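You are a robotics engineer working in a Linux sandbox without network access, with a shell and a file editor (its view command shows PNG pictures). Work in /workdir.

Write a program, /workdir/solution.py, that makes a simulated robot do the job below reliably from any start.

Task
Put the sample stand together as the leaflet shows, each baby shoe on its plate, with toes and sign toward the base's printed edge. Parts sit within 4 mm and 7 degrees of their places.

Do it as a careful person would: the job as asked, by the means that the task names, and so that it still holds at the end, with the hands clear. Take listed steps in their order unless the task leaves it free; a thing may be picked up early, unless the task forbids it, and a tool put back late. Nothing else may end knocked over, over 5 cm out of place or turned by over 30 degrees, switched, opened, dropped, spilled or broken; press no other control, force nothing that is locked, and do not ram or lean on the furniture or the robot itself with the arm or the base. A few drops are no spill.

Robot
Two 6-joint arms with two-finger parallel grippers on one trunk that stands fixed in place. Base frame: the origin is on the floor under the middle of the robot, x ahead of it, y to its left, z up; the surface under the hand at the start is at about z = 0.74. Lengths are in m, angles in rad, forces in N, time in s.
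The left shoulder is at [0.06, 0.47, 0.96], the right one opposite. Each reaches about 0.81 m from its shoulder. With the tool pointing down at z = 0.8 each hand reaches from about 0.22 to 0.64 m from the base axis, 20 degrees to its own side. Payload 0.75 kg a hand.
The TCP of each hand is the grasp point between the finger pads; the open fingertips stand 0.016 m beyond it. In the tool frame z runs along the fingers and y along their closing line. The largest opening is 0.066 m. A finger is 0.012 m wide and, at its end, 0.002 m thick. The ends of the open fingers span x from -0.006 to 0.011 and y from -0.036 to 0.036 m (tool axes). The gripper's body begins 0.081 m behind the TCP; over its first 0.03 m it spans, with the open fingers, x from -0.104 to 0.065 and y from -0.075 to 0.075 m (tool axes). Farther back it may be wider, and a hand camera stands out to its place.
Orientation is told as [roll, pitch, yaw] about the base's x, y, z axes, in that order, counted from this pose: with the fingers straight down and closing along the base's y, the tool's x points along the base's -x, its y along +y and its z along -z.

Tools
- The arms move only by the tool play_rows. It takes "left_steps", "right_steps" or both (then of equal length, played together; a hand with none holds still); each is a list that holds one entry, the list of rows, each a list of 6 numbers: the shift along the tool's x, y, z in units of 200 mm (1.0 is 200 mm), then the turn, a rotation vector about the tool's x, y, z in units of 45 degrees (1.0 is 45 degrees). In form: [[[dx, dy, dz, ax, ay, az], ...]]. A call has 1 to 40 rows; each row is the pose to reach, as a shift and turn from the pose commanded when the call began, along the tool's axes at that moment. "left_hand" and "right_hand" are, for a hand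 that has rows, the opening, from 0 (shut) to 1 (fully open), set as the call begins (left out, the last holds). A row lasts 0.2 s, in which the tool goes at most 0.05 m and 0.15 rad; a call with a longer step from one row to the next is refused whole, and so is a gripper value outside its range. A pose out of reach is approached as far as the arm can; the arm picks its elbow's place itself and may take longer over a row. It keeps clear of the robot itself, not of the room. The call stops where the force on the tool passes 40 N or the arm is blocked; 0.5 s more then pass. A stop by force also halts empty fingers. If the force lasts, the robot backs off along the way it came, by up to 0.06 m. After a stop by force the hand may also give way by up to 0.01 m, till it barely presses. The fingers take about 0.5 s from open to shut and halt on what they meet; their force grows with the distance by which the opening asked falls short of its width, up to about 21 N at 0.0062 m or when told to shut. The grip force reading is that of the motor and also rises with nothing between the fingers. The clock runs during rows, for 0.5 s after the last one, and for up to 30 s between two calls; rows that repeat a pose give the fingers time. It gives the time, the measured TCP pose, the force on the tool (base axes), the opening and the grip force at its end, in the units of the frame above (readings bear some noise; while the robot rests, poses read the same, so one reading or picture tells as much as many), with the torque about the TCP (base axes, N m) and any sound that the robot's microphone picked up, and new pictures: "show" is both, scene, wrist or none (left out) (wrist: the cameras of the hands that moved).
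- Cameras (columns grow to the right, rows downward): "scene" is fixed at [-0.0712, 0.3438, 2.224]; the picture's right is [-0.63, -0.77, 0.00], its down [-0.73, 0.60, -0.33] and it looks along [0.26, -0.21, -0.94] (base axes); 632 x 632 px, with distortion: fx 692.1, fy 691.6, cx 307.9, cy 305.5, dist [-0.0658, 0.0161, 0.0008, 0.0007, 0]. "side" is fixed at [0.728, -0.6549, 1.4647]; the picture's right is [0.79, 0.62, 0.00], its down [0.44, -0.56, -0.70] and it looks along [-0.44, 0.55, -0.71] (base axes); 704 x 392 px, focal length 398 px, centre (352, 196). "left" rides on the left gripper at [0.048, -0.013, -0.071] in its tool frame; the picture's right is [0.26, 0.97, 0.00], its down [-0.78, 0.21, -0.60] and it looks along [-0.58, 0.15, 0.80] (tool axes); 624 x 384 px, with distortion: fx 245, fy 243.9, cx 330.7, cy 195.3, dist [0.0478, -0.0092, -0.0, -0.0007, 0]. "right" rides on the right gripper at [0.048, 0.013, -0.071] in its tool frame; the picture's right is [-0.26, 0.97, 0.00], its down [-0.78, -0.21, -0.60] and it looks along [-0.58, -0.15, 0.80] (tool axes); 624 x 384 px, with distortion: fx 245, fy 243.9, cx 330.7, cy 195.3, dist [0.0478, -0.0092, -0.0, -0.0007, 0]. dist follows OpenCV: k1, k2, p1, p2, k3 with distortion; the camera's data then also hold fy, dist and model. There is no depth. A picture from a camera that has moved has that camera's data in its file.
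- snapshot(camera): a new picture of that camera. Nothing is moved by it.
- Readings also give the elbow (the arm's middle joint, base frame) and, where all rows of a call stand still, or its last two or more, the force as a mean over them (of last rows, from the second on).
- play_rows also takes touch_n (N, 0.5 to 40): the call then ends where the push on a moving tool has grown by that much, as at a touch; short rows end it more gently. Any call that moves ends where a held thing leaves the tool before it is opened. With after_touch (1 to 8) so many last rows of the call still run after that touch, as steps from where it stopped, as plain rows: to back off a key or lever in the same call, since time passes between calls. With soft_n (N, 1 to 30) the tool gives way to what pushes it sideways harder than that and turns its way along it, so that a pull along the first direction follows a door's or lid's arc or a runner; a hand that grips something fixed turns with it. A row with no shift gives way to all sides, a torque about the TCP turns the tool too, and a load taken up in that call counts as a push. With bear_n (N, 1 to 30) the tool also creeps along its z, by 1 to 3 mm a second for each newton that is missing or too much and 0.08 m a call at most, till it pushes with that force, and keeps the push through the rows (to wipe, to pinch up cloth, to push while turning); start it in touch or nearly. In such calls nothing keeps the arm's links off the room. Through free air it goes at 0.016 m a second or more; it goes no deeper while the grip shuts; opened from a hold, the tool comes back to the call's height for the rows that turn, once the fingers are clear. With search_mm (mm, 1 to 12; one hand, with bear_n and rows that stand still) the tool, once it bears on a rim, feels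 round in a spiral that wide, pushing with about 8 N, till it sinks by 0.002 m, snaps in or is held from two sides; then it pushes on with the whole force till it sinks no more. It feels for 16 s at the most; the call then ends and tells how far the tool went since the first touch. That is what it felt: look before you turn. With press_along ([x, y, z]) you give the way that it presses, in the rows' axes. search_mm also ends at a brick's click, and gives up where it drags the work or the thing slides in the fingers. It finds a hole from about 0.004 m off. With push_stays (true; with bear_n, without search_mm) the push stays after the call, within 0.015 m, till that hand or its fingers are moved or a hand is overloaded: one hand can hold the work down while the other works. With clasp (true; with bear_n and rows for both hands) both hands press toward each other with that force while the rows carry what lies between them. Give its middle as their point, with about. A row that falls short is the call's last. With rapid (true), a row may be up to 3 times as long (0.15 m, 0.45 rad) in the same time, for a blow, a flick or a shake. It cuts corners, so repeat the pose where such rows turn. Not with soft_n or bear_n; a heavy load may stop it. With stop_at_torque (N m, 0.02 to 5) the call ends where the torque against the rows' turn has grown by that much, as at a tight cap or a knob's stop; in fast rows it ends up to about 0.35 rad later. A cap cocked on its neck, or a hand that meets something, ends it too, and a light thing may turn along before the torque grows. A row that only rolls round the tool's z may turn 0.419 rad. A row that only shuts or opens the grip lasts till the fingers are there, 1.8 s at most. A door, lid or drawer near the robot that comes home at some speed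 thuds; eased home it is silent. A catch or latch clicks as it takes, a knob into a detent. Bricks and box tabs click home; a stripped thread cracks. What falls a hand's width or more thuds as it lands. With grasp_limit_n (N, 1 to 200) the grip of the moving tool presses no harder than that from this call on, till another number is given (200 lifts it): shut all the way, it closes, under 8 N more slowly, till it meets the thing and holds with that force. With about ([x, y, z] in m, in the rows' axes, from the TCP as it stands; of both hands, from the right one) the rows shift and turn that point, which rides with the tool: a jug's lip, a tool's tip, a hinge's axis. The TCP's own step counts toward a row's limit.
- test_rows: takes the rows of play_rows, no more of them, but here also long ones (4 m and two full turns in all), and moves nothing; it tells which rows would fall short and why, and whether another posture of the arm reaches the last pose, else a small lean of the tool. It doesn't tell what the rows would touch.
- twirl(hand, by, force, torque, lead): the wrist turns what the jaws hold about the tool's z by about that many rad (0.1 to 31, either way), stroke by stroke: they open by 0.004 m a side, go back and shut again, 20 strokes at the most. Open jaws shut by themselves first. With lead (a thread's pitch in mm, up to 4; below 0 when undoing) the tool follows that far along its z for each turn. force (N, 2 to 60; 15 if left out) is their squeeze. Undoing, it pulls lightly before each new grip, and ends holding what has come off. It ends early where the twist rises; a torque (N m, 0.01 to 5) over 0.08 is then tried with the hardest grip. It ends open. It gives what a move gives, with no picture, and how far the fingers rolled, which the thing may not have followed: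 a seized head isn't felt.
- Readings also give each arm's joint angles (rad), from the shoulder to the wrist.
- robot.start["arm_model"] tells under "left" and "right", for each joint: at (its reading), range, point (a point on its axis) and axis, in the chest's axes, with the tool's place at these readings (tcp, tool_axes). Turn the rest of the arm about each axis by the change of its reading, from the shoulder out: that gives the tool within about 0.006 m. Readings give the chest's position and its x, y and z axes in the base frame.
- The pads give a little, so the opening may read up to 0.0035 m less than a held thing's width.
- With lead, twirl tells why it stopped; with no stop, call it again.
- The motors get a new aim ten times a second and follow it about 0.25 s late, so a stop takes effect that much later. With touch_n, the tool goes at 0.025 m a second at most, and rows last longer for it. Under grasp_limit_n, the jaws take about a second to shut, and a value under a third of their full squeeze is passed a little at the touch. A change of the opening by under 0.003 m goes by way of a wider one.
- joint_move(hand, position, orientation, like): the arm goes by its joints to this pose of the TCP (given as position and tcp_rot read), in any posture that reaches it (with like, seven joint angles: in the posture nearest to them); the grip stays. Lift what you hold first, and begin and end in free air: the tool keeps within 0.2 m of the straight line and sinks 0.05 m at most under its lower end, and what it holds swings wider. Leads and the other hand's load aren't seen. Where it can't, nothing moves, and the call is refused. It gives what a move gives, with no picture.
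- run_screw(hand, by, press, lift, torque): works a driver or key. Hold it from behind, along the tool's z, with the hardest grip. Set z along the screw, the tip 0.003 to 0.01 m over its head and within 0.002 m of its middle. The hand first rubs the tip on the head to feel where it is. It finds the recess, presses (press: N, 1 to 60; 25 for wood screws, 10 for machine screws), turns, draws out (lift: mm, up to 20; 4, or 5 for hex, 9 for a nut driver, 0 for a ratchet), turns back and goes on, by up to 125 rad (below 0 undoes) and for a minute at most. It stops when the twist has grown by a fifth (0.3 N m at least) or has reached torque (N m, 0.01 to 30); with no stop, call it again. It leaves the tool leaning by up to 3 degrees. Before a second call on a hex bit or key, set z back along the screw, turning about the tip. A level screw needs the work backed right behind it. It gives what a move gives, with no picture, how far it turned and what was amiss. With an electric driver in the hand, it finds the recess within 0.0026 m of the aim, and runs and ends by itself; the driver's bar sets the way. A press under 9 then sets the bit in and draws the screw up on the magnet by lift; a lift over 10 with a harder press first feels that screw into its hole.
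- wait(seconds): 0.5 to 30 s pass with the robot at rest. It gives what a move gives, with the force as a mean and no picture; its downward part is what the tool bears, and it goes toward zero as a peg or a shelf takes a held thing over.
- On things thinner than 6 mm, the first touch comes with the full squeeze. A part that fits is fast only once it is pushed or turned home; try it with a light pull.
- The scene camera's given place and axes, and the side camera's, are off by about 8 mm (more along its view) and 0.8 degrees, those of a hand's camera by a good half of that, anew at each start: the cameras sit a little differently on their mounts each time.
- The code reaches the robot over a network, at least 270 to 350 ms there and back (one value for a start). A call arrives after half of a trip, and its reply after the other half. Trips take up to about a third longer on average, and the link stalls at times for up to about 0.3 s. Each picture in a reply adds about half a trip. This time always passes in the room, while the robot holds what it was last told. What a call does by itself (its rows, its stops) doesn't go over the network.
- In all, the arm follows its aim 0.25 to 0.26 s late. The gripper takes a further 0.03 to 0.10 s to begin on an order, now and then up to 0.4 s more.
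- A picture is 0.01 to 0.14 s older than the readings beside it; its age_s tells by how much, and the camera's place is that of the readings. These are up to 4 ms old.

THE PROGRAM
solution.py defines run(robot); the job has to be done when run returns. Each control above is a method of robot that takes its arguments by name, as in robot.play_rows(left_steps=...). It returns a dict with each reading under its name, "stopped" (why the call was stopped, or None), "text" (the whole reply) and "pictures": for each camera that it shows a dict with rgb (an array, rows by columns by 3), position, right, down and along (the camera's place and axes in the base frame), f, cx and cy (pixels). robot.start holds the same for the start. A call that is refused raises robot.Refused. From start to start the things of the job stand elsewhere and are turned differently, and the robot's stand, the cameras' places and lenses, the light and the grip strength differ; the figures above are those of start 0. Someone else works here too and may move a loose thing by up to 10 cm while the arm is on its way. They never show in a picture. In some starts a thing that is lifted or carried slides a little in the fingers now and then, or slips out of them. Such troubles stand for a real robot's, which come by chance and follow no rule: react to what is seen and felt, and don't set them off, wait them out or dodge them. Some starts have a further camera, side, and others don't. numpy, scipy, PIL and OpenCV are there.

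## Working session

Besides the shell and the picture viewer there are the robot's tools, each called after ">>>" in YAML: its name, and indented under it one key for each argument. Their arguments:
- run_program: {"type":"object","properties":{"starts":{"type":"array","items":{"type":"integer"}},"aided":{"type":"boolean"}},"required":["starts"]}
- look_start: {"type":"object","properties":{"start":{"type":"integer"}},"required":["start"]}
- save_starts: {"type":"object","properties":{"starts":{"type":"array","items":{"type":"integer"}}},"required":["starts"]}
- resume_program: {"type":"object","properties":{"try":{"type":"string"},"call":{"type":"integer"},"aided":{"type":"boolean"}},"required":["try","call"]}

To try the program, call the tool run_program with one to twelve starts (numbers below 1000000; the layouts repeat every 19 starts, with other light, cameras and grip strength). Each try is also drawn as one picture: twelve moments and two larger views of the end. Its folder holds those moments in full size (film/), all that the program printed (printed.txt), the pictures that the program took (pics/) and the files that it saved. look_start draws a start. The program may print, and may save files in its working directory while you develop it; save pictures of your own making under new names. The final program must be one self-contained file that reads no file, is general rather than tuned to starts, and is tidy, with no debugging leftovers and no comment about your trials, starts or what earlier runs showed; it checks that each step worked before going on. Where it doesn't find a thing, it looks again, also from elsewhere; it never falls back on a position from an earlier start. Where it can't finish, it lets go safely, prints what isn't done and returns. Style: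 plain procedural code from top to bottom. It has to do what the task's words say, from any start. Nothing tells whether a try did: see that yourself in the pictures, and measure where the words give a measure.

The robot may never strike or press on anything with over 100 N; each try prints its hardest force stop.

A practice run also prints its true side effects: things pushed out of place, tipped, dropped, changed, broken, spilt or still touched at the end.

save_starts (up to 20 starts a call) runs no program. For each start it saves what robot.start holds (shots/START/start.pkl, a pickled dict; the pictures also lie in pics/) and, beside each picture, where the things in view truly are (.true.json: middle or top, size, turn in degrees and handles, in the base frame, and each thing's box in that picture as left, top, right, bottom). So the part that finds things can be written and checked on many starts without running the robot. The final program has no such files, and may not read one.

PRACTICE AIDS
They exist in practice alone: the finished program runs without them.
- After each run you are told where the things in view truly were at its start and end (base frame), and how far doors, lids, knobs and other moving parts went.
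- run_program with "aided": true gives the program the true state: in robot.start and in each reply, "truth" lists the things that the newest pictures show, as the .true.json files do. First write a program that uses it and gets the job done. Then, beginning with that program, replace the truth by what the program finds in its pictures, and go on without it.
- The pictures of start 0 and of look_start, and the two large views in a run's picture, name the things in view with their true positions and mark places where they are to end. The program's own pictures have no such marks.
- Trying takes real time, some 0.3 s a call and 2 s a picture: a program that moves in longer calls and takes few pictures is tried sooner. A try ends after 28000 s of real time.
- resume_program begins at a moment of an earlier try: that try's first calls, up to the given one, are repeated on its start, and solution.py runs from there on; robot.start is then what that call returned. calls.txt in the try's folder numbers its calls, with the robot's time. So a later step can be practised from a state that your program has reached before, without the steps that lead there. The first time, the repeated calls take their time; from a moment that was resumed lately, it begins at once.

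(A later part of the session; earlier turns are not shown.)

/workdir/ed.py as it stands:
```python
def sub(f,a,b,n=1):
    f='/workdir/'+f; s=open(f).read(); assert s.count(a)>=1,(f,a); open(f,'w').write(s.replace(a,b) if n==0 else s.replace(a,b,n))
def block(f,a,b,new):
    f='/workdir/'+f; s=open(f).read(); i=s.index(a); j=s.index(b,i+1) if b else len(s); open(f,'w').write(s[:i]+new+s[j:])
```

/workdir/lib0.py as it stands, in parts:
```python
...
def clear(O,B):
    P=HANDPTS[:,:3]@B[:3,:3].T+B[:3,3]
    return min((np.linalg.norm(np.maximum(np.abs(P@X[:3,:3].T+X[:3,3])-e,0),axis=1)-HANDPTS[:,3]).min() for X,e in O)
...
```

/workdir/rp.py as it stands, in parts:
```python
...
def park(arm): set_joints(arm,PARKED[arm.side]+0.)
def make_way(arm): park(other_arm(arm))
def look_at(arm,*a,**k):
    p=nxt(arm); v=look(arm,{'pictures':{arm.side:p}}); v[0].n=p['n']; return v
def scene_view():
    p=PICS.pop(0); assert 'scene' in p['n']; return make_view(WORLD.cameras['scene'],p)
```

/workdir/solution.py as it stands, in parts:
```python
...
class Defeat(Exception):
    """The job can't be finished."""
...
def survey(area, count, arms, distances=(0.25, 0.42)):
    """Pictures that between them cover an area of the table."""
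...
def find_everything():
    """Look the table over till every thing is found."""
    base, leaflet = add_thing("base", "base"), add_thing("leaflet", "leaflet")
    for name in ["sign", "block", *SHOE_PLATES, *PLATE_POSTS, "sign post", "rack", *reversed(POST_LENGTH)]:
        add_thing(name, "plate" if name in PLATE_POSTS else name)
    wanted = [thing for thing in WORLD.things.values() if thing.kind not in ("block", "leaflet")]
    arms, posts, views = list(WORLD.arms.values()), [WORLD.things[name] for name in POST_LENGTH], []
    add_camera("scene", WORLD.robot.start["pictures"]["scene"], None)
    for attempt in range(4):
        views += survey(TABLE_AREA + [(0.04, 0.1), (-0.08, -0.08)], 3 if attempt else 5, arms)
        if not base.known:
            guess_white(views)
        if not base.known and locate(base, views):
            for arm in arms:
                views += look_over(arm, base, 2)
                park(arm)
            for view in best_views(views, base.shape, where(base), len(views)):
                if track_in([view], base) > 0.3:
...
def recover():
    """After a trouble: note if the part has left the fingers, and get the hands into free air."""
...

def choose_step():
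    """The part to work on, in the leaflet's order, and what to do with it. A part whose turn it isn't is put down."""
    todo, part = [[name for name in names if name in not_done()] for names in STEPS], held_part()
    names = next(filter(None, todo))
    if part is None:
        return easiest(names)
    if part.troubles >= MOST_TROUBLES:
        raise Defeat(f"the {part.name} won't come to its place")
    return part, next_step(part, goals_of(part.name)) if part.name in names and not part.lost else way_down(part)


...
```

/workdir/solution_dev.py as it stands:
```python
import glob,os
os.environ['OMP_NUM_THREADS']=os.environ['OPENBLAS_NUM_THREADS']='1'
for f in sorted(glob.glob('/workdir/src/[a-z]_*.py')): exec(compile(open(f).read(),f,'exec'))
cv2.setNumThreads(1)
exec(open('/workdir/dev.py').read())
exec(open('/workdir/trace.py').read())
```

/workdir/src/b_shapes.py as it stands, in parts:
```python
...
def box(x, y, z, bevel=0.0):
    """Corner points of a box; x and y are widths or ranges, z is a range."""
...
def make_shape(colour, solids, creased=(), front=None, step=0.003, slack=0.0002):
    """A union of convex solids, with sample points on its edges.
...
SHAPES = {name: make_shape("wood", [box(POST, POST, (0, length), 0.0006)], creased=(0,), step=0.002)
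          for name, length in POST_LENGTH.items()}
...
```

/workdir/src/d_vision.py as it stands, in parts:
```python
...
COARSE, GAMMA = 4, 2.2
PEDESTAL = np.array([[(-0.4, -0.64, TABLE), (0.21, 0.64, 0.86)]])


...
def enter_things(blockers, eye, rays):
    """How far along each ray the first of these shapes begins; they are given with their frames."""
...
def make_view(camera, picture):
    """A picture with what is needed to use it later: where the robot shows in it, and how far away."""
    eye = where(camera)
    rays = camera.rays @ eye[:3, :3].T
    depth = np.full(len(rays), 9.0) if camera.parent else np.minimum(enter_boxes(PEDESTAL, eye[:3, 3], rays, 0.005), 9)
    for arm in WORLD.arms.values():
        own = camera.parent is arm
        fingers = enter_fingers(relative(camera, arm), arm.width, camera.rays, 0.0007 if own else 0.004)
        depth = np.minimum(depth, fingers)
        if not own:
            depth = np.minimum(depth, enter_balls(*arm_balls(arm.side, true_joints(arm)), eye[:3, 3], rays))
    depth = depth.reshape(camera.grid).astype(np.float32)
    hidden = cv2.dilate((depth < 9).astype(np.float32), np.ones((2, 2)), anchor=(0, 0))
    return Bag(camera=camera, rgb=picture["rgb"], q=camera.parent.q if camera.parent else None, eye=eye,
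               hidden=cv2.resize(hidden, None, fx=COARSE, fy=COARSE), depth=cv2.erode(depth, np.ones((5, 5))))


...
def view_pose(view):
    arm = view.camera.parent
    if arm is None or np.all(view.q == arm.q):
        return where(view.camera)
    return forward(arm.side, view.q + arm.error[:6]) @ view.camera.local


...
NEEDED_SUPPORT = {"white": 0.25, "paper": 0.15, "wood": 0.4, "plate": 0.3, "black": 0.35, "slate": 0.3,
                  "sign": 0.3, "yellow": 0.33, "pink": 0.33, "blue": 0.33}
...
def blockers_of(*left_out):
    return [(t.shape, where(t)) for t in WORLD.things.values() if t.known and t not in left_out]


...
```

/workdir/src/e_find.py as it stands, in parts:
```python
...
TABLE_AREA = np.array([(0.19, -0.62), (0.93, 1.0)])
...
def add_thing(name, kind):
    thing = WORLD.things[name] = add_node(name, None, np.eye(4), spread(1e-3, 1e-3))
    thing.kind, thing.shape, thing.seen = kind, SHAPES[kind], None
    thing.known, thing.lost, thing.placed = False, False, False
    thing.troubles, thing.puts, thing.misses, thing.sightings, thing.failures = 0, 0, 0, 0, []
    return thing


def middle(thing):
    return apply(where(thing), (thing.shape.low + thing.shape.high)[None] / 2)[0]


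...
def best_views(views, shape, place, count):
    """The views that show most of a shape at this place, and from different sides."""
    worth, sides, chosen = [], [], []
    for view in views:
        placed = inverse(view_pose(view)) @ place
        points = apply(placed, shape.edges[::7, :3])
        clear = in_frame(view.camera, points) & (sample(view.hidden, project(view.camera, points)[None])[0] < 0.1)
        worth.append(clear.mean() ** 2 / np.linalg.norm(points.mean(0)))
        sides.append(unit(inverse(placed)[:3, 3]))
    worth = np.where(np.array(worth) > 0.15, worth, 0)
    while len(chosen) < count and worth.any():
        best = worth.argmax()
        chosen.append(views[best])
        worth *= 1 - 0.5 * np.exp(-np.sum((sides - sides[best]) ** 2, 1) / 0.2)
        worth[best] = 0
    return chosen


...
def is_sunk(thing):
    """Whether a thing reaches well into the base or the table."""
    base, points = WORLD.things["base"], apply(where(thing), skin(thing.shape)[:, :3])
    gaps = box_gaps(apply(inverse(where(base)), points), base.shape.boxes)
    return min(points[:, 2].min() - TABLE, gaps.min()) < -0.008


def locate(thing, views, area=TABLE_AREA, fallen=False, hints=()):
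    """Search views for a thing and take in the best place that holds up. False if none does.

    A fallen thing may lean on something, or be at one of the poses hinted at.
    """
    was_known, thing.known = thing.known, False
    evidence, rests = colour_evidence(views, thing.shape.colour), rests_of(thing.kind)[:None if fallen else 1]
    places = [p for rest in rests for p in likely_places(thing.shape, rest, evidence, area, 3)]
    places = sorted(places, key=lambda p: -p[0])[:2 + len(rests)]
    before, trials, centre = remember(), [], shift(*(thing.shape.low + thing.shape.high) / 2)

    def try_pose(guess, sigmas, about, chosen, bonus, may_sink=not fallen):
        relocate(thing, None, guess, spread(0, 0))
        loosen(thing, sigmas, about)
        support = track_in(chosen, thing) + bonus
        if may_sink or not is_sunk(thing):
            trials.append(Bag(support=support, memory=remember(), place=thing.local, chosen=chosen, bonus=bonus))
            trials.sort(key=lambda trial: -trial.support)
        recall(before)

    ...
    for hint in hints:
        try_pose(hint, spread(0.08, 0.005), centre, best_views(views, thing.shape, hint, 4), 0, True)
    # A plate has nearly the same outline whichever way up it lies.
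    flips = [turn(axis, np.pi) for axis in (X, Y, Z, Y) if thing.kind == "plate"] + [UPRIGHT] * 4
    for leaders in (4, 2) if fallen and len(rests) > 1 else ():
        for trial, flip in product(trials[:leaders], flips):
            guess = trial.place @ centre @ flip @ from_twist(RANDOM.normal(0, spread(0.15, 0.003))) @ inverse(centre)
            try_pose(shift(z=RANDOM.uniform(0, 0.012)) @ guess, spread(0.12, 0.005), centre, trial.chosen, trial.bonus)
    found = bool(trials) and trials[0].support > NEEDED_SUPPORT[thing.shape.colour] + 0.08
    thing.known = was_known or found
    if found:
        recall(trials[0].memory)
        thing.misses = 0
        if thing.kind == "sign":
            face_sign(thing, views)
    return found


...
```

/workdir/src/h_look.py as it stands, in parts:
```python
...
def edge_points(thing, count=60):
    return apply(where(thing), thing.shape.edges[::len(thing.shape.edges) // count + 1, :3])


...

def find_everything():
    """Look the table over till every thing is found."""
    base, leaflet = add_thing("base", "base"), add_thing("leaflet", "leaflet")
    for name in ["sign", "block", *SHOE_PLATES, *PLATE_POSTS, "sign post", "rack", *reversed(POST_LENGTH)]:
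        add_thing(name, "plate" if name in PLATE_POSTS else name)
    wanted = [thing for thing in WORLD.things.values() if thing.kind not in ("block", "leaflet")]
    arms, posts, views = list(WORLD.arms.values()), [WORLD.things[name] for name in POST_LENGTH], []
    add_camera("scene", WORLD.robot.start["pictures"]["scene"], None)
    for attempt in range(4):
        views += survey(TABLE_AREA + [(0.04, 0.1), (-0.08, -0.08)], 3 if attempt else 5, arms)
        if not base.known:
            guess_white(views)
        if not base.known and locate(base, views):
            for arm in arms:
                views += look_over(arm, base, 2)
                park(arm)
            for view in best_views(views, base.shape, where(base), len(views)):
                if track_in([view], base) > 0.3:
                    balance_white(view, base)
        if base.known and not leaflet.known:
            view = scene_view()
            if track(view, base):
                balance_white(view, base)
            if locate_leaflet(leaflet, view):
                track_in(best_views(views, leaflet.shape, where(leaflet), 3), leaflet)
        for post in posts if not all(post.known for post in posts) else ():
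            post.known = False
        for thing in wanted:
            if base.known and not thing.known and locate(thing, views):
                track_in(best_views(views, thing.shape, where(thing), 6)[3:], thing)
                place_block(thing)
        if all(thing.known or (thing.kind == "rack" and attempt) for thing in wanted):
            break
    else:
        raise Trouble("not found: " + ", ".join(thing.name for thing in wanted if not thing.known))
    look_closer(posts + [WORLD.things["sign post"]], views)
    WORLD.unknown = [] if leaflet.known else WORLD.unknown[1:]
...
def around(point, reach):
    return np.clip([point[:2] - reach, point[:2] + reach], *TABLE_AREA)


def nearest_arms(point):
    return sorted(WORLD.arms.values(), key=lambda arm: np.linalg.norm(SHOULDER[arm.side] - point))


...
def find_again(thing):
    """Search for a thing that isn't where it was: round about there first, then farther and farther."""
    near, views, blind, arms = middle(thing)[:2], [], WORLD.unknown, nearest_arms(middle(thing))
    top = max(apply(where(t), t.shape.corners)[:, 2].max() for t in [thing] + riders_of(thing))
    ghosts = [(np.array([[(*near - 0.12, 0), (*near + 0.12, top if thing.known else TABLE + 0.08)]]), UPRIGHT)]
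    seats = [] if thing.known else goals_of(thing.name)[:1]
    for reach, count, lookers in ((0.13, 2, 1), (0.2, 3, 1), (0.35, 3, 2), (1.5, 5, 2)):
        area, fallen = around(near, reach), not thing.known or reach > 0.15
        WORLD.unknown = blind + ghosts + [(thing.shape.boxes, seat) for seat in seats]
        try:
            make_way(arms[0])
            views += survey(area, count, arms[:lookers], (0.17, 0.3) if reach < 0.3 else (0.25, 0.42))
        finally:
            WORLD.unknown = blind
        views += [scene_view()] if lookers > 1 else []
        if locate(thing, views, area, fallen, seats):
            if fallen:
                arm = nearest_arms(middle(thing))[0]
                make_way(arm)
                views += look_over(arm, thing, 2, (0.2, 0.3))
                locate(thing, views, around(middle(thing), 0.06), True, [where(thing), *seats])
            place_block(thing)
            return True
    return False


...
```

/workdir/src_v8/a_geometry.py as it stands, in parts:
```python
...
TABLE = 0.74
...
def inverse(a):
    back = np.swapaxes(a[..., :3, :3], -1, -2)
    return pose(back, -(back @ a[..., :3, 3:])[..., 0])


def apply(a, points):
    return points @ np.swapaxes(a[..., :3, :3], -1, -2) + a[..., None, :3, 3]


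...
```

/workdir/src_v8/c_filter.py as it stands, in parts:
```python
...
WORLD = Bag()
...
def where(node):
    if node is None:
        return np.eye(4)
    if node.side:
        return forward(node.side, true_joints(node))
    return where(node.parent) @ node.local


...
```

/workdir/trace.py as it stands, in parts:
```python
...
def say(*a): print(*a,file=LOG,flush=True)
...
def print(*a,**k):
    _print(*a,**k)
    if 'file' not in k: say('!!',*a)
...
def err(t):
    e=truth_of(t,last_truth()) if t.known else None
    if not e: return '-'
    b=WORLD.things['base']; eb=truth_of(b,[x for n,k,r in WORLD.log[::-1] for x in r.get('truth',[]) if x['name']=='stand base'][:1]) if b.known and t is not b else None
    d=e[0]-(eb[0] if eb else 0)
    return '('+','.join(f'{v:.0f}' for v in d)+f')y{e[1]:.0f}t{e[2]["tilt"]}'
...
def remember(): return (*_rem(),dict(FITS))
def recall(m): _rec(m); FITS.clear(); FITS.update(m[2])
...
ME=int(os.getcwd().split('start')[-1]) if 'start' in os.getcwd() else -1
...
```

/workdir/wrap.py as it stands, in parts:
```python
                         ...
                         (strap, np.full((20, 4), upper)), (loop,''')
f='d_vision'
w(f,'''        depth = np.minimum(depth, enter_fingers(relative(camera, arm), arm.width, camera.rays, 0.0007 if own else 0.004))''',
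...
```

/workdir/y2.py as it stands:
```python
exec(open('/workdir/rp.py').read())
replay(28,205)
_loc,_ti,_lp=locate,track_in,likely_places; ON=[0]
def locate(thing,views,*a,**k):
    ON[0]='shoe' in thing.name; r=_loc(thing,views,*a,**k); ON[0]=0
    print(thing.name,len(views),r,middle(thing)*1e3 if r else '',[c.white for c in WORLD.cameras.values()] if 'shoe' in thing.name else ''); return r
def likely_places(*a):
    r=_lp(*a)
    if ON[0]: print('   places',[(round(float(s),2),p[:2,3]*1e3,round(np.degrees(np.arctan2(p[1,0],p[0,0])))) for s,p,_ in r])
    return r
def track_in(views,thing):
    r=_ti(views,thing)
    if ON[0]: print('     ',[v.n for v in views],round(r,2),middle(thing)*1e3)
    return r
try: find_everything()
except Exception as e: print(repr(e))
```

View /workdir/v/y1.png

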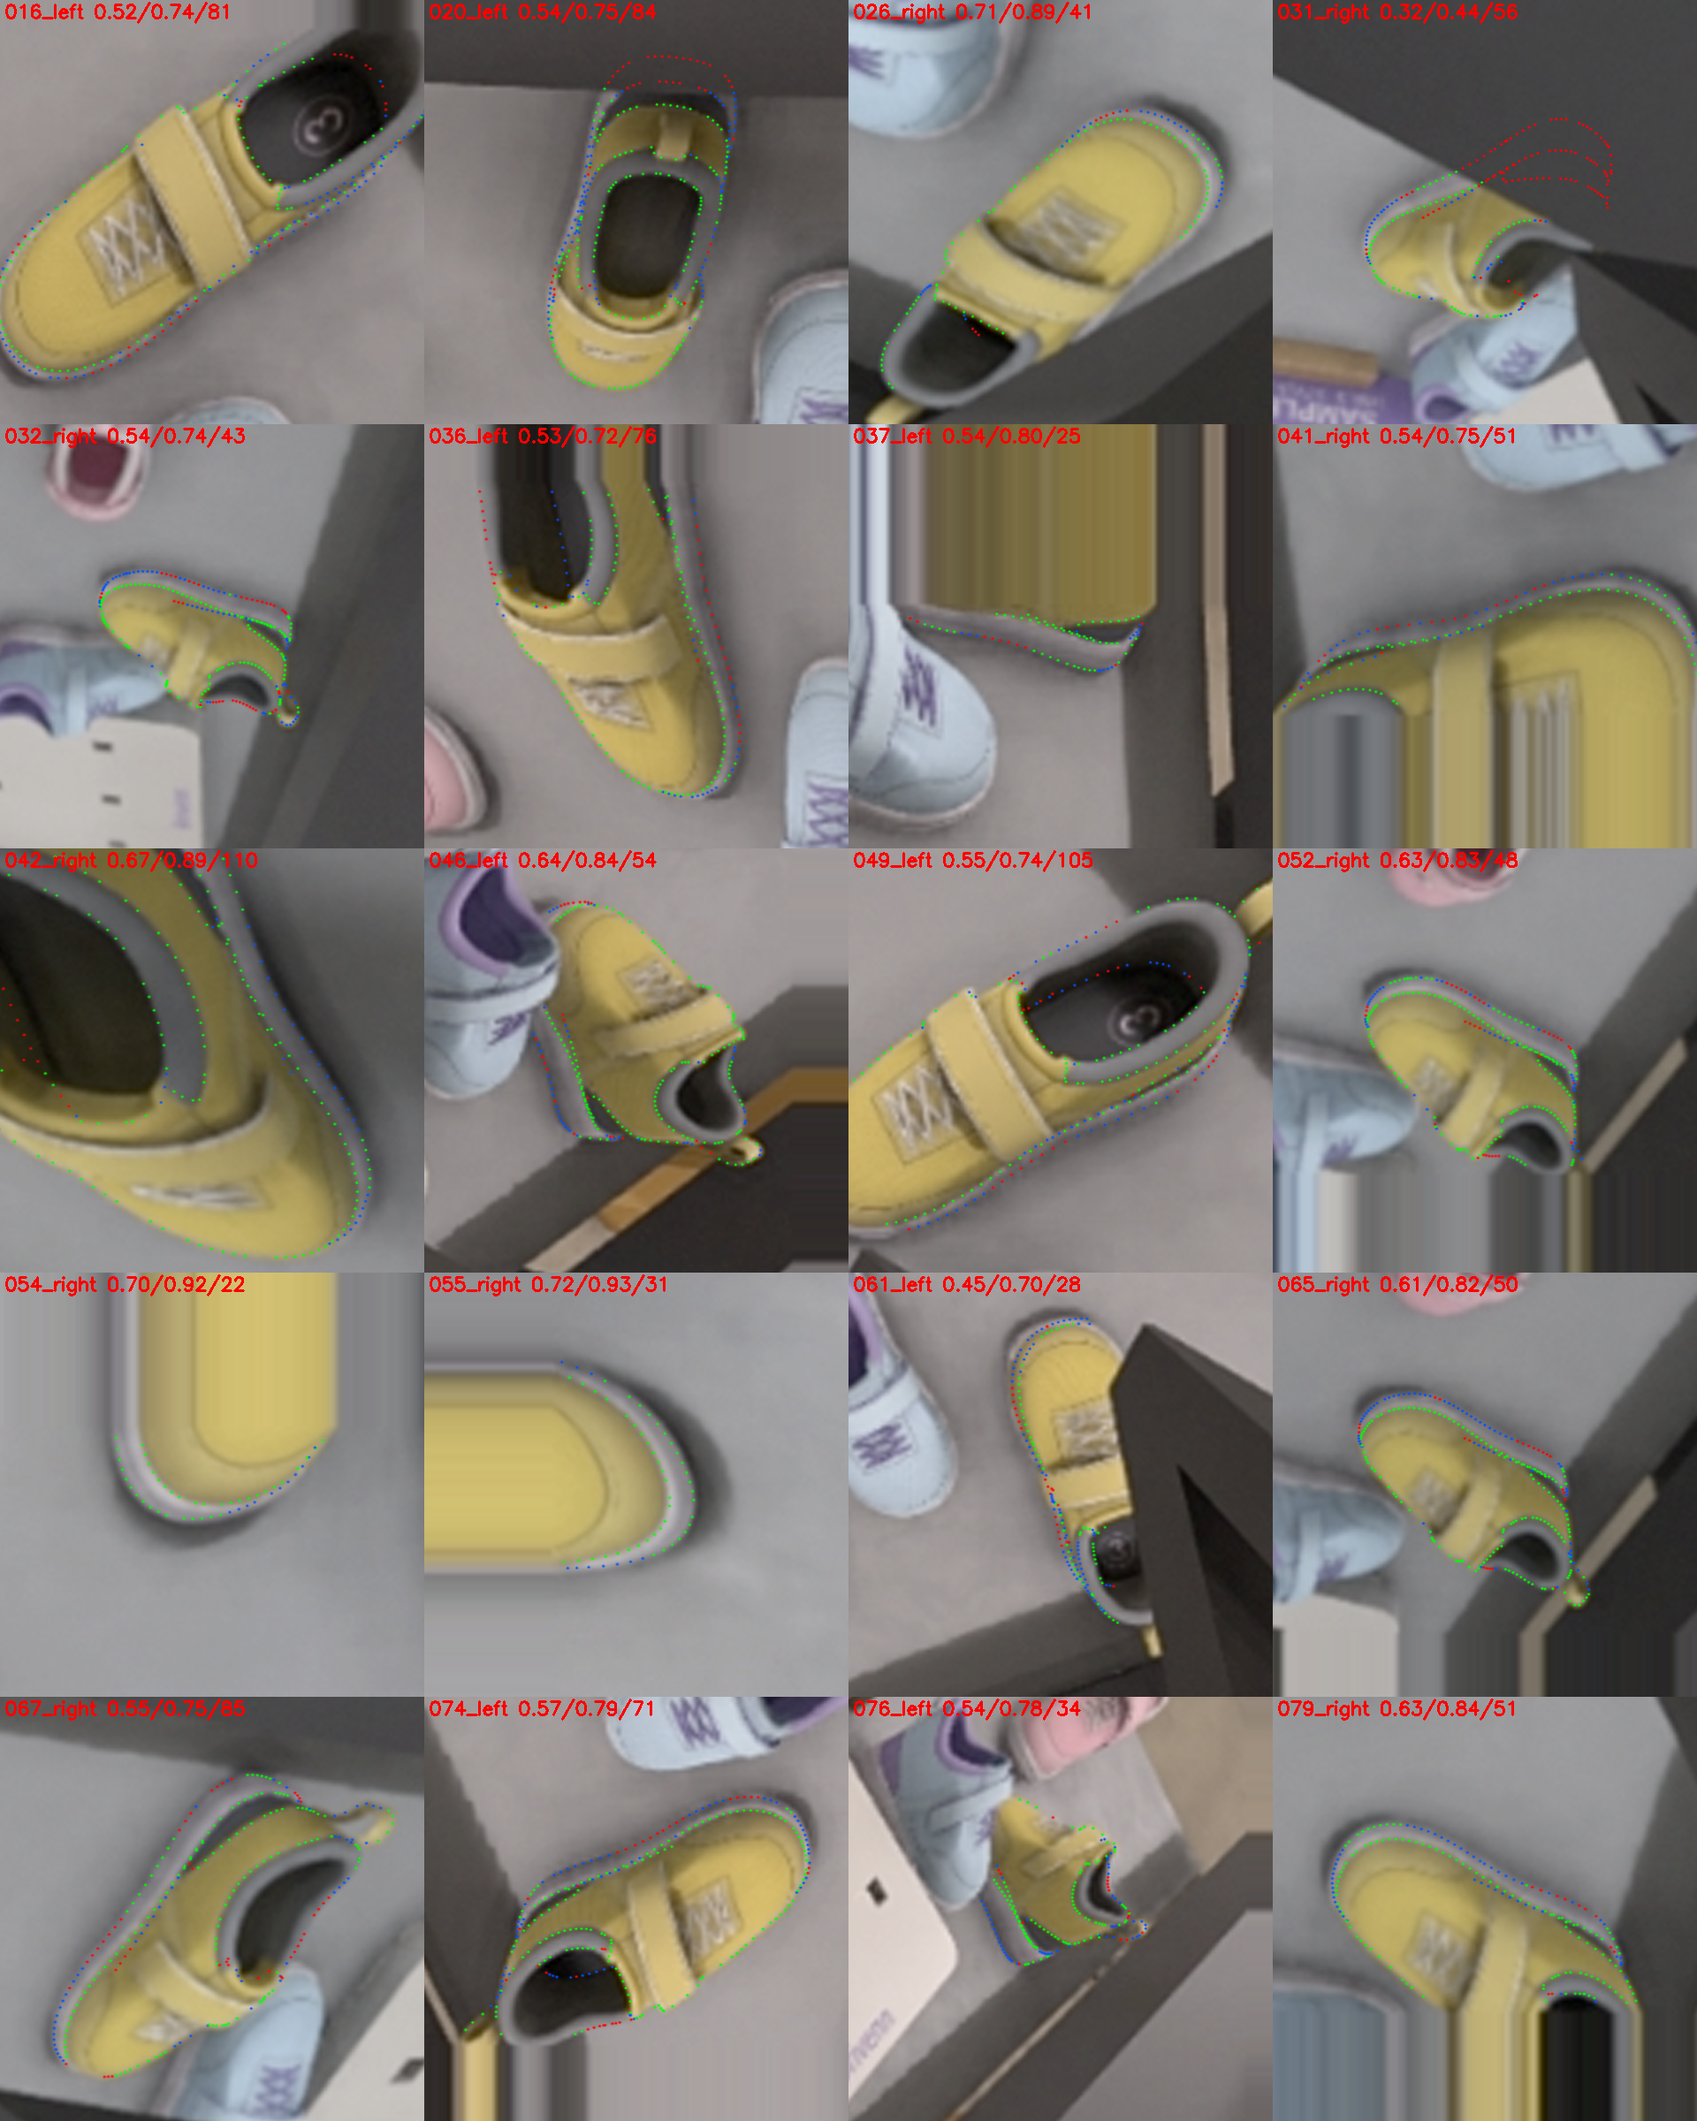

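```bash
cd /workdir && cat > e11.py <<'EOF'
from ed import sub,block
def w(f,a,b): sub('src/'+f+'.py',a,b)
w('d_vision','''PEDESTAL = np.array([[(-0.4, -0.64, TABLE), (0.21, 0.64, 0.86)]])
''','''# The robot's pedestal: with a margin to keep clear of, and as it hides things from the hands' cameras.
PEDESTAL = np.array([[(-0.4, -0.64, TABLE), (0.21, 0.64, 0.86)]])
SCREEN = make_shape("dark", [box((-0.4, 0.178), 1.28, (TABLE, 0.843))], step=1), np.eye(4)
''')
w('d_vision','''    return [(t.shape, where(t)) for t in WORLD.things.values() if t.known and t not in left_out]''',
'''    return [SCREEN] + [(t.shape, where(t)) for t in WORLD.things.values() if t.known and t not in left_out]''')
w('e_find','''    depth = np.full(len(rays), 9.0)
    for thing in WORLD.things.values():''','''    depth = np.minimum(enter_things([SCREEN], eye[:3, 3], rays), 9)
    for thing in WORLD.things.values():''')
w('e_find','''        worth.append(clear.mean() ** 2''','''        clear &= enter_things([(SCREEN[0], inverse(view_pose(view)))], 0 * Z, points) > 1
        worth.append(clear.mean() ** 2''')
w('e_find','''thing.kind, thing.shape, thing.seen = kind, SHAPES[kind], None''','''thing.kind, thing.shape, thing.seen, thing.hunch = kind, SHAPES[kind], None, None''')
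w('e_find','''def locate(thing''','''def is_double(thing):
    """Whether another thing is known to be in this very place."""
    return any(t.known and np.linalg.norm(middle(t) - middle(thing)) < 0.015 for t in WORLD.things.values())


def locate(thing''')
w('e_find','''    A fallen thing may lean on something, or be at one of the poses hinted at.
''','''    A fallen thing may lean on something, or be at one of the poses hinted at. A place that
    nearly holds up is kept as the thing's hunch.
''')
w('e_find','''        if may_sink or not is_sunk(thing):''','''        if (may_sink or not is_sunk(thing)) and not is_double(thing):''')
w('e_find','''    found = bool(trials) and trials[0].support > NEEDED_SUPPORT[thing.shape.colour] + 0.08
    thing.known = was_known or found
''','''    spare = trials[0].support - NEEDED_SUPPORT[thing.shape.colour] if trials else -1
    found = spare > 0.08
    thing.known, thing.hunch = was_known or found, trials[0].place if spare > -0.1 else None
''')
w('h_look','''        if not base.known and locate(base, views):''','''        if not base.known and search(base, views):''')
w('h_look','''            if base.known and not thing.known and locate(thing, views):''','''            if base.known and not thing.known and search(thing, views):''')
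w('h_look','''def find_everything():''','''def search(thing, views, area=TABLE_AREA, fallen=False, hints=()):
    """Locate a thing. If the views leave it in doubt, add close ones of its likeliest place and go by those."""
    if locate(thing, views, area, fallen, hints):
        return True
    if thing.hunch is None:
        return False
    points, closer = apply(thing.hunch @ inverse(where(thing)), edge_points(thing)), []
    arm = nearest_arms(points.mean(0))[0]
    make_way(arm)
    for _ in range(3):
        closer += look_at(arm, points, (0.2, 0.35), closer, subjects=(thing,))
    park(arm)
    views += closer
    return bool(closer) and locate(thing, closer, around(points.mean(0), 0.06), fallen, hints)


def find_everything():''')
w('h_look','''        finally:
            WORLD.unknown = blind
        views += [scene_view()] if lookers > 1 else []
        if locate(thing, views, area, fallen, seats):
''','''            views += [scene_view()] if lookers > 1 else []
            found = search(thing, views, area, fallen, seats)
        finally:
            WORLD.unknown = blind
        if found:
''')
EOF
python3 e11.py && sed -i 's/^def look_at(arm,\*a,\*\*k):/def look_at(arm,*a,**k):\n    if not PICS: return []/' rp.py && time python3 y2.py 2>&1 | head -50
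```

```text
base 10 True [337.2 255.1 752. ] 
sign 14 True [480.4   2.7 781. ] 
   places [(0.38, array([273.5, -40.5]), 90), (0.31, array([305.5, -44.5]), -120), (0.21, array([337.5, -40.5]), -90)]
      ['016_left', '020_left', '032_right'] 0.12 [278.  -40.5 773.9]
      ['016_left', '020_left', '032_right'] 0.54 [272.2 -38.9 773.8]
      ['020_left', '016_left', '036_left'] 0.08 [301.6 -42.3 773.9]
      ['020_left', '016_left', '036_left'] 0.06 [309.4 -46.8 773.9]
      ['016_left', '020_left', '036_left'] 0.06 [333.  -40.5 773.9]
      ['016_left', '020_left', '036_left'] 0.06 [342.  -40.5 773.9]
yellow shoe 14 True [272.2 -38.9 773.8] [array([182., 167., 158.]), array([168.5, 164. , 159. ]), array([178., 172., 166.])]
   places [(0.38, array([ 345.5, -204.5]), 0), (0.29, array([ 353.5, -172.5]), -10), (0.26, array([ 345.5, -236.5]), 170)]
      ['031_right', '032_right', '036_left'] 0.59 [ 350.1 -213.4  773.8]
      ['031_right', '032_right', '036_left'] 0.12 [ 345.5 -200.   773.9]
      ['031_right', '032_right', '036_left'] 0.08 [ 352.7 -176.9  773.9]
      ['031_right', '032_right', '036_left'] 0.07 [ 354.3 -168.1  773.9]
      ['031_right', '032_right', '036_left'] 0.1 [ 346.3 -232.1  773.9]
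      ['031_right', '032_right', '036_left'] 0.13 [ 344.7 -240.9  773.9]
pink shoe 14 True [ 350.1 -213.4  773.8] [array([182., 167., 158.]), array([168.5, 164. , 159. ]), array([178., 172., 166.])]
   places [(0.44, array([345.5,  43.5]), -90), (0.36, array([313.5,  43.5]), 90), (0.26, array([ 349.5, -208.5]), 0)]
      ['041_right', '042_right', '026_right'] 0.11 [341.   43.5 773.9]
      ['041_right', '042_right', '026_right'] 0.59 [352.2  45.6 773.8]
      ['041_right', '042_right', '026_right'] 0.08 [318.   43.5 773.9]
      ['041_right', '042_right', '026_right'] 0.09 [309.   43.5 773.9]
      ['031_right', '032_right', '036_left'] 0.31 [ 349.2 -212.5  773.9]
      ['031_right', '032_right', '036_left'] 0.06 [ 349.5 -204.   773.9]
blue shoe 14 True [352.2  45.6 773.8] [array([182., 167., 158.]), array([168.5, 164. , 159. ]), array([178., 172., 166.])]
low plate 14 True [626.6 300.8 752.5] 
middle plate 14 True [354.7 733.4 752.5] 
high plate 14 True [275.2 516.2 752.5] 
sign post 14 True [486.5 743.2 831. ] 
rack 14 True [557.6 558.4 750.1] 
long post 14 True [569.4 581.6 797.3] 
medium post 14 True [534.2 489.  785.7] 
short post 14 True [297.1 578.5 767.1] 
AssertionError(('052_right', 'left'))
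real	0m23.579s
user	0m23.396s
sys	0m0.479s
```

```bash
cd /workdir && for d in runs/02[2-8]_*; do ls $d/pics | grep png | grep -v '^000' | head -8 | sed 's/.*_//;s/.png//' | cut -c1 | tr -d '\n'; echo; done | sort | uniq -c; grep -n "get_ready\|find_everything\|add_thing\|add_camera" src/*.py pl.py trace.py dev.py
```

```text
     53 llrrllll
src/d_vision.py:9:def add_camera(name, picture, arm):
src/e_find.py:21:def add_thing(name, kind):
src/h_look.py:126:def get_ready(robot):
src/h_look.py:134:        arm.camera, arm.lag = add_camera(side, robot.start["pictures"][side], arm), JOINT_LAG.copy()
src/h_look.py:166:def find_everything():
src/h_look.py:168:    base, leaflet = add_thing("base", "base"), add_thing("leaflet", "leaflet")
src/h_look.py:170:        add_thing(name, "plate" if name in PLATE_POSTS else name)
src/h_look.py:173:    add_camera("scene", WORLD.robot.start["pictures"]["scene"], None)
src/j_act.py:457:        get_ready(robot)
src/j_act.py:459:        find_everything()
trace.py:72:_look,_hold,_glide,_find=look,check_hold,glide,find_everything
trace.py:84:def find_everything():
dev.py:45:        th=add_thing(key,n); relocate(th,None,P,spread((.002,.002,.02),(.003,.003,.0003))); th.known=True
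```

```bash
cd /workdir && cat > e12.py <<'EOF'
from ed import sub,block
def w(f,a,b): sub('src/'+f+'.py',a,b)
w('h_look','''    """Look the table over till every thing is found."""''','''    """Forget all things, and look the table over till each is found."""''')
w('j_act','''def choose_step():''','''def take_stock():
    """Find all things; if that fails, begin again with new pictures."""
    for _ in range(3):
        try:
            return find_everything()
        except Trouble as trouble:
            print(trouble)
            recover()
    raise Defeat("the parts can't all be found")


def choose_step():''')
w('j_act','''        find_everything()
        for _ in range(3):''','''        take_stock()
        for _ in range(3):''')
w('h_look','''    for attempt in range(4):
        views += survey(''','''    for attempt in range(3):
        views += survey(''')
EOF
python3 e12.py
cat >> trace.py <<'EOF'

if ME in (301,302,303):
    _lo=locate; FAILED={}
    def locate(thing,views,*a,**k):
        m=remember(); known=thing.known; r=_lo(thing,views,*a,**k)
        n=FAILED[thing.name]=FAILED.get(thing.name,0)+1
        if r and (ME==301 and n==1 and thing.name!='rack' or ME==302 and thing.name=='pink shoe' and n<7 or ME==303 and len(WORLD.log)>60 and n%2):
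            recall(m); thing.known=known; say('!! forced doubt',thing.name,len(views)); return False
        say('   locate',thing.name,len(views),r,err(thing) if r else ''); return r
EOF
cp solution_dev.py solution.py; cat sm.py | head -40
```

```text
"""summary of runs: python3 sm.py RUN [starts]"""
import pickle,sys,glob,re,numpy as np
np.set_printoptions(precision=0,suppress=True,linewidth=170)
NOM={'short post':[(-100,-25,32.5)],'medium post':[(0,-25,47.5)],'long post':[(100,-25,62.5)],'sign post':[(0,82,96)],'shoe plate':[(-100,-25,58.5),(0,-25,88.5),(100,-25,118.5)],
 'yellow baby shoe':[(-100,-20.5,98.5)],'pink baby shoe':[(0,-20.5,128.5)],'light blue baby shoe':[(100,-20.5,158.5)],'purple sign':[(0,82,210)]}
for run in sorted(glob.glob(f'/workdir/runs/{int(sys.argv[1]):03d}_*'),key=lambda r:int(r.split('start')[-1])):
    s=run.split('start')[-1]
    if sys.argv[2:] and s not in sys.argv[2:]: continue
    L=open(run+'/trace.txt').read().split('\n'); print('=====',s,L[-2]); last=''
    for l in L:
        m=re.match(r' *#(\d+)',l); last=m.group(1) if m else last
        if 'FOUND' in l:
            bad=[p for p in l.split('FOUND')[1].split(';') if 'MISSING' in p or (re.search(r'(\d+)/(-?\d+)',p) and 'leaflet' not in p and (int(re.search(r'(\d+)/(-?\d+)',p)[1])>14 or abs(int(re.search(r'(\d+)/(-?\d+)',p)[2]))>6))]
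            print(l.split('FOUND')[0],'found',';'.join(bad))
        elif l.startswith('!!') or '   found' in l or l.startswith('  File') or 'Error' in l: print(last,l[:150])
        elif re.search(r'^#\d+ (put|pass_over)',l): print(l[:70])
        elif 'MOVED' in l and max(abs(float(x)) for x in re.search(r'MOVED\[(.*?)\]',l)[1].split())>4.5: print(re.sub(r'\s+',' ',l)[:130])
    att={}
    cur=None
    for l in L:
        m=re.match(r'#\d+ set_in \w+ hand (.*) \d',l)
        if m: cur=m[1]
        if ' at [' in l and cur and 'shoe' not in cur:
            v=[float(x) for x in re.search(r'at \[(.*?)\]',l)[1].split()]; att.setdefault(cur,[]).append(np.hypot(v[0],v[1])>4)
    print('  rounds',{k:int(sum(v)) for k,v in att.items() if sum(v)>=5})
    try: start,log=pickle.load(open(run+'/log.pkl','rb'))
    except Exception: continue
    T={}
    for n,a,r in log:
        for name in {t['name'] for t in r.get('truth',[])}: T[name]=[t for t in r['truth'] if t['name']==name]
    if 'stand base' not in T: continue
    B=T['stand base'][0]; y=np.radians(B['yaw']); R=np.array([[np.cos(y),np.sin(y),0],[-np.sin(y),np.cos(y),0],[0,0,1]]); o=''
    for name in NOM:
        for t in T.get(name,[]):
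            p=R@(np.array(t['centre'])-B['centre'])*1e3+(0,0,12); d=min((p-n for n in NOM[name]),key=np.linalg.norm)
            m=90 if 'post' in name else 360; dy=(t['yaw']-B['yaw']+(0 if 'sign' in name else 180)+m/2)%m-m/2
            if np.linalg.norm(d)>2.2 or abs(dy)>3 or t['tilt']>1 or 'baby' in name or 'purple' in name: o+=f" {name[:6]} ({d[0]:.0f},{d[1]:.0f},{d[2]:.0f})y{dy:.0f}t{t['tilt']};"
    print('  end:',o)
```

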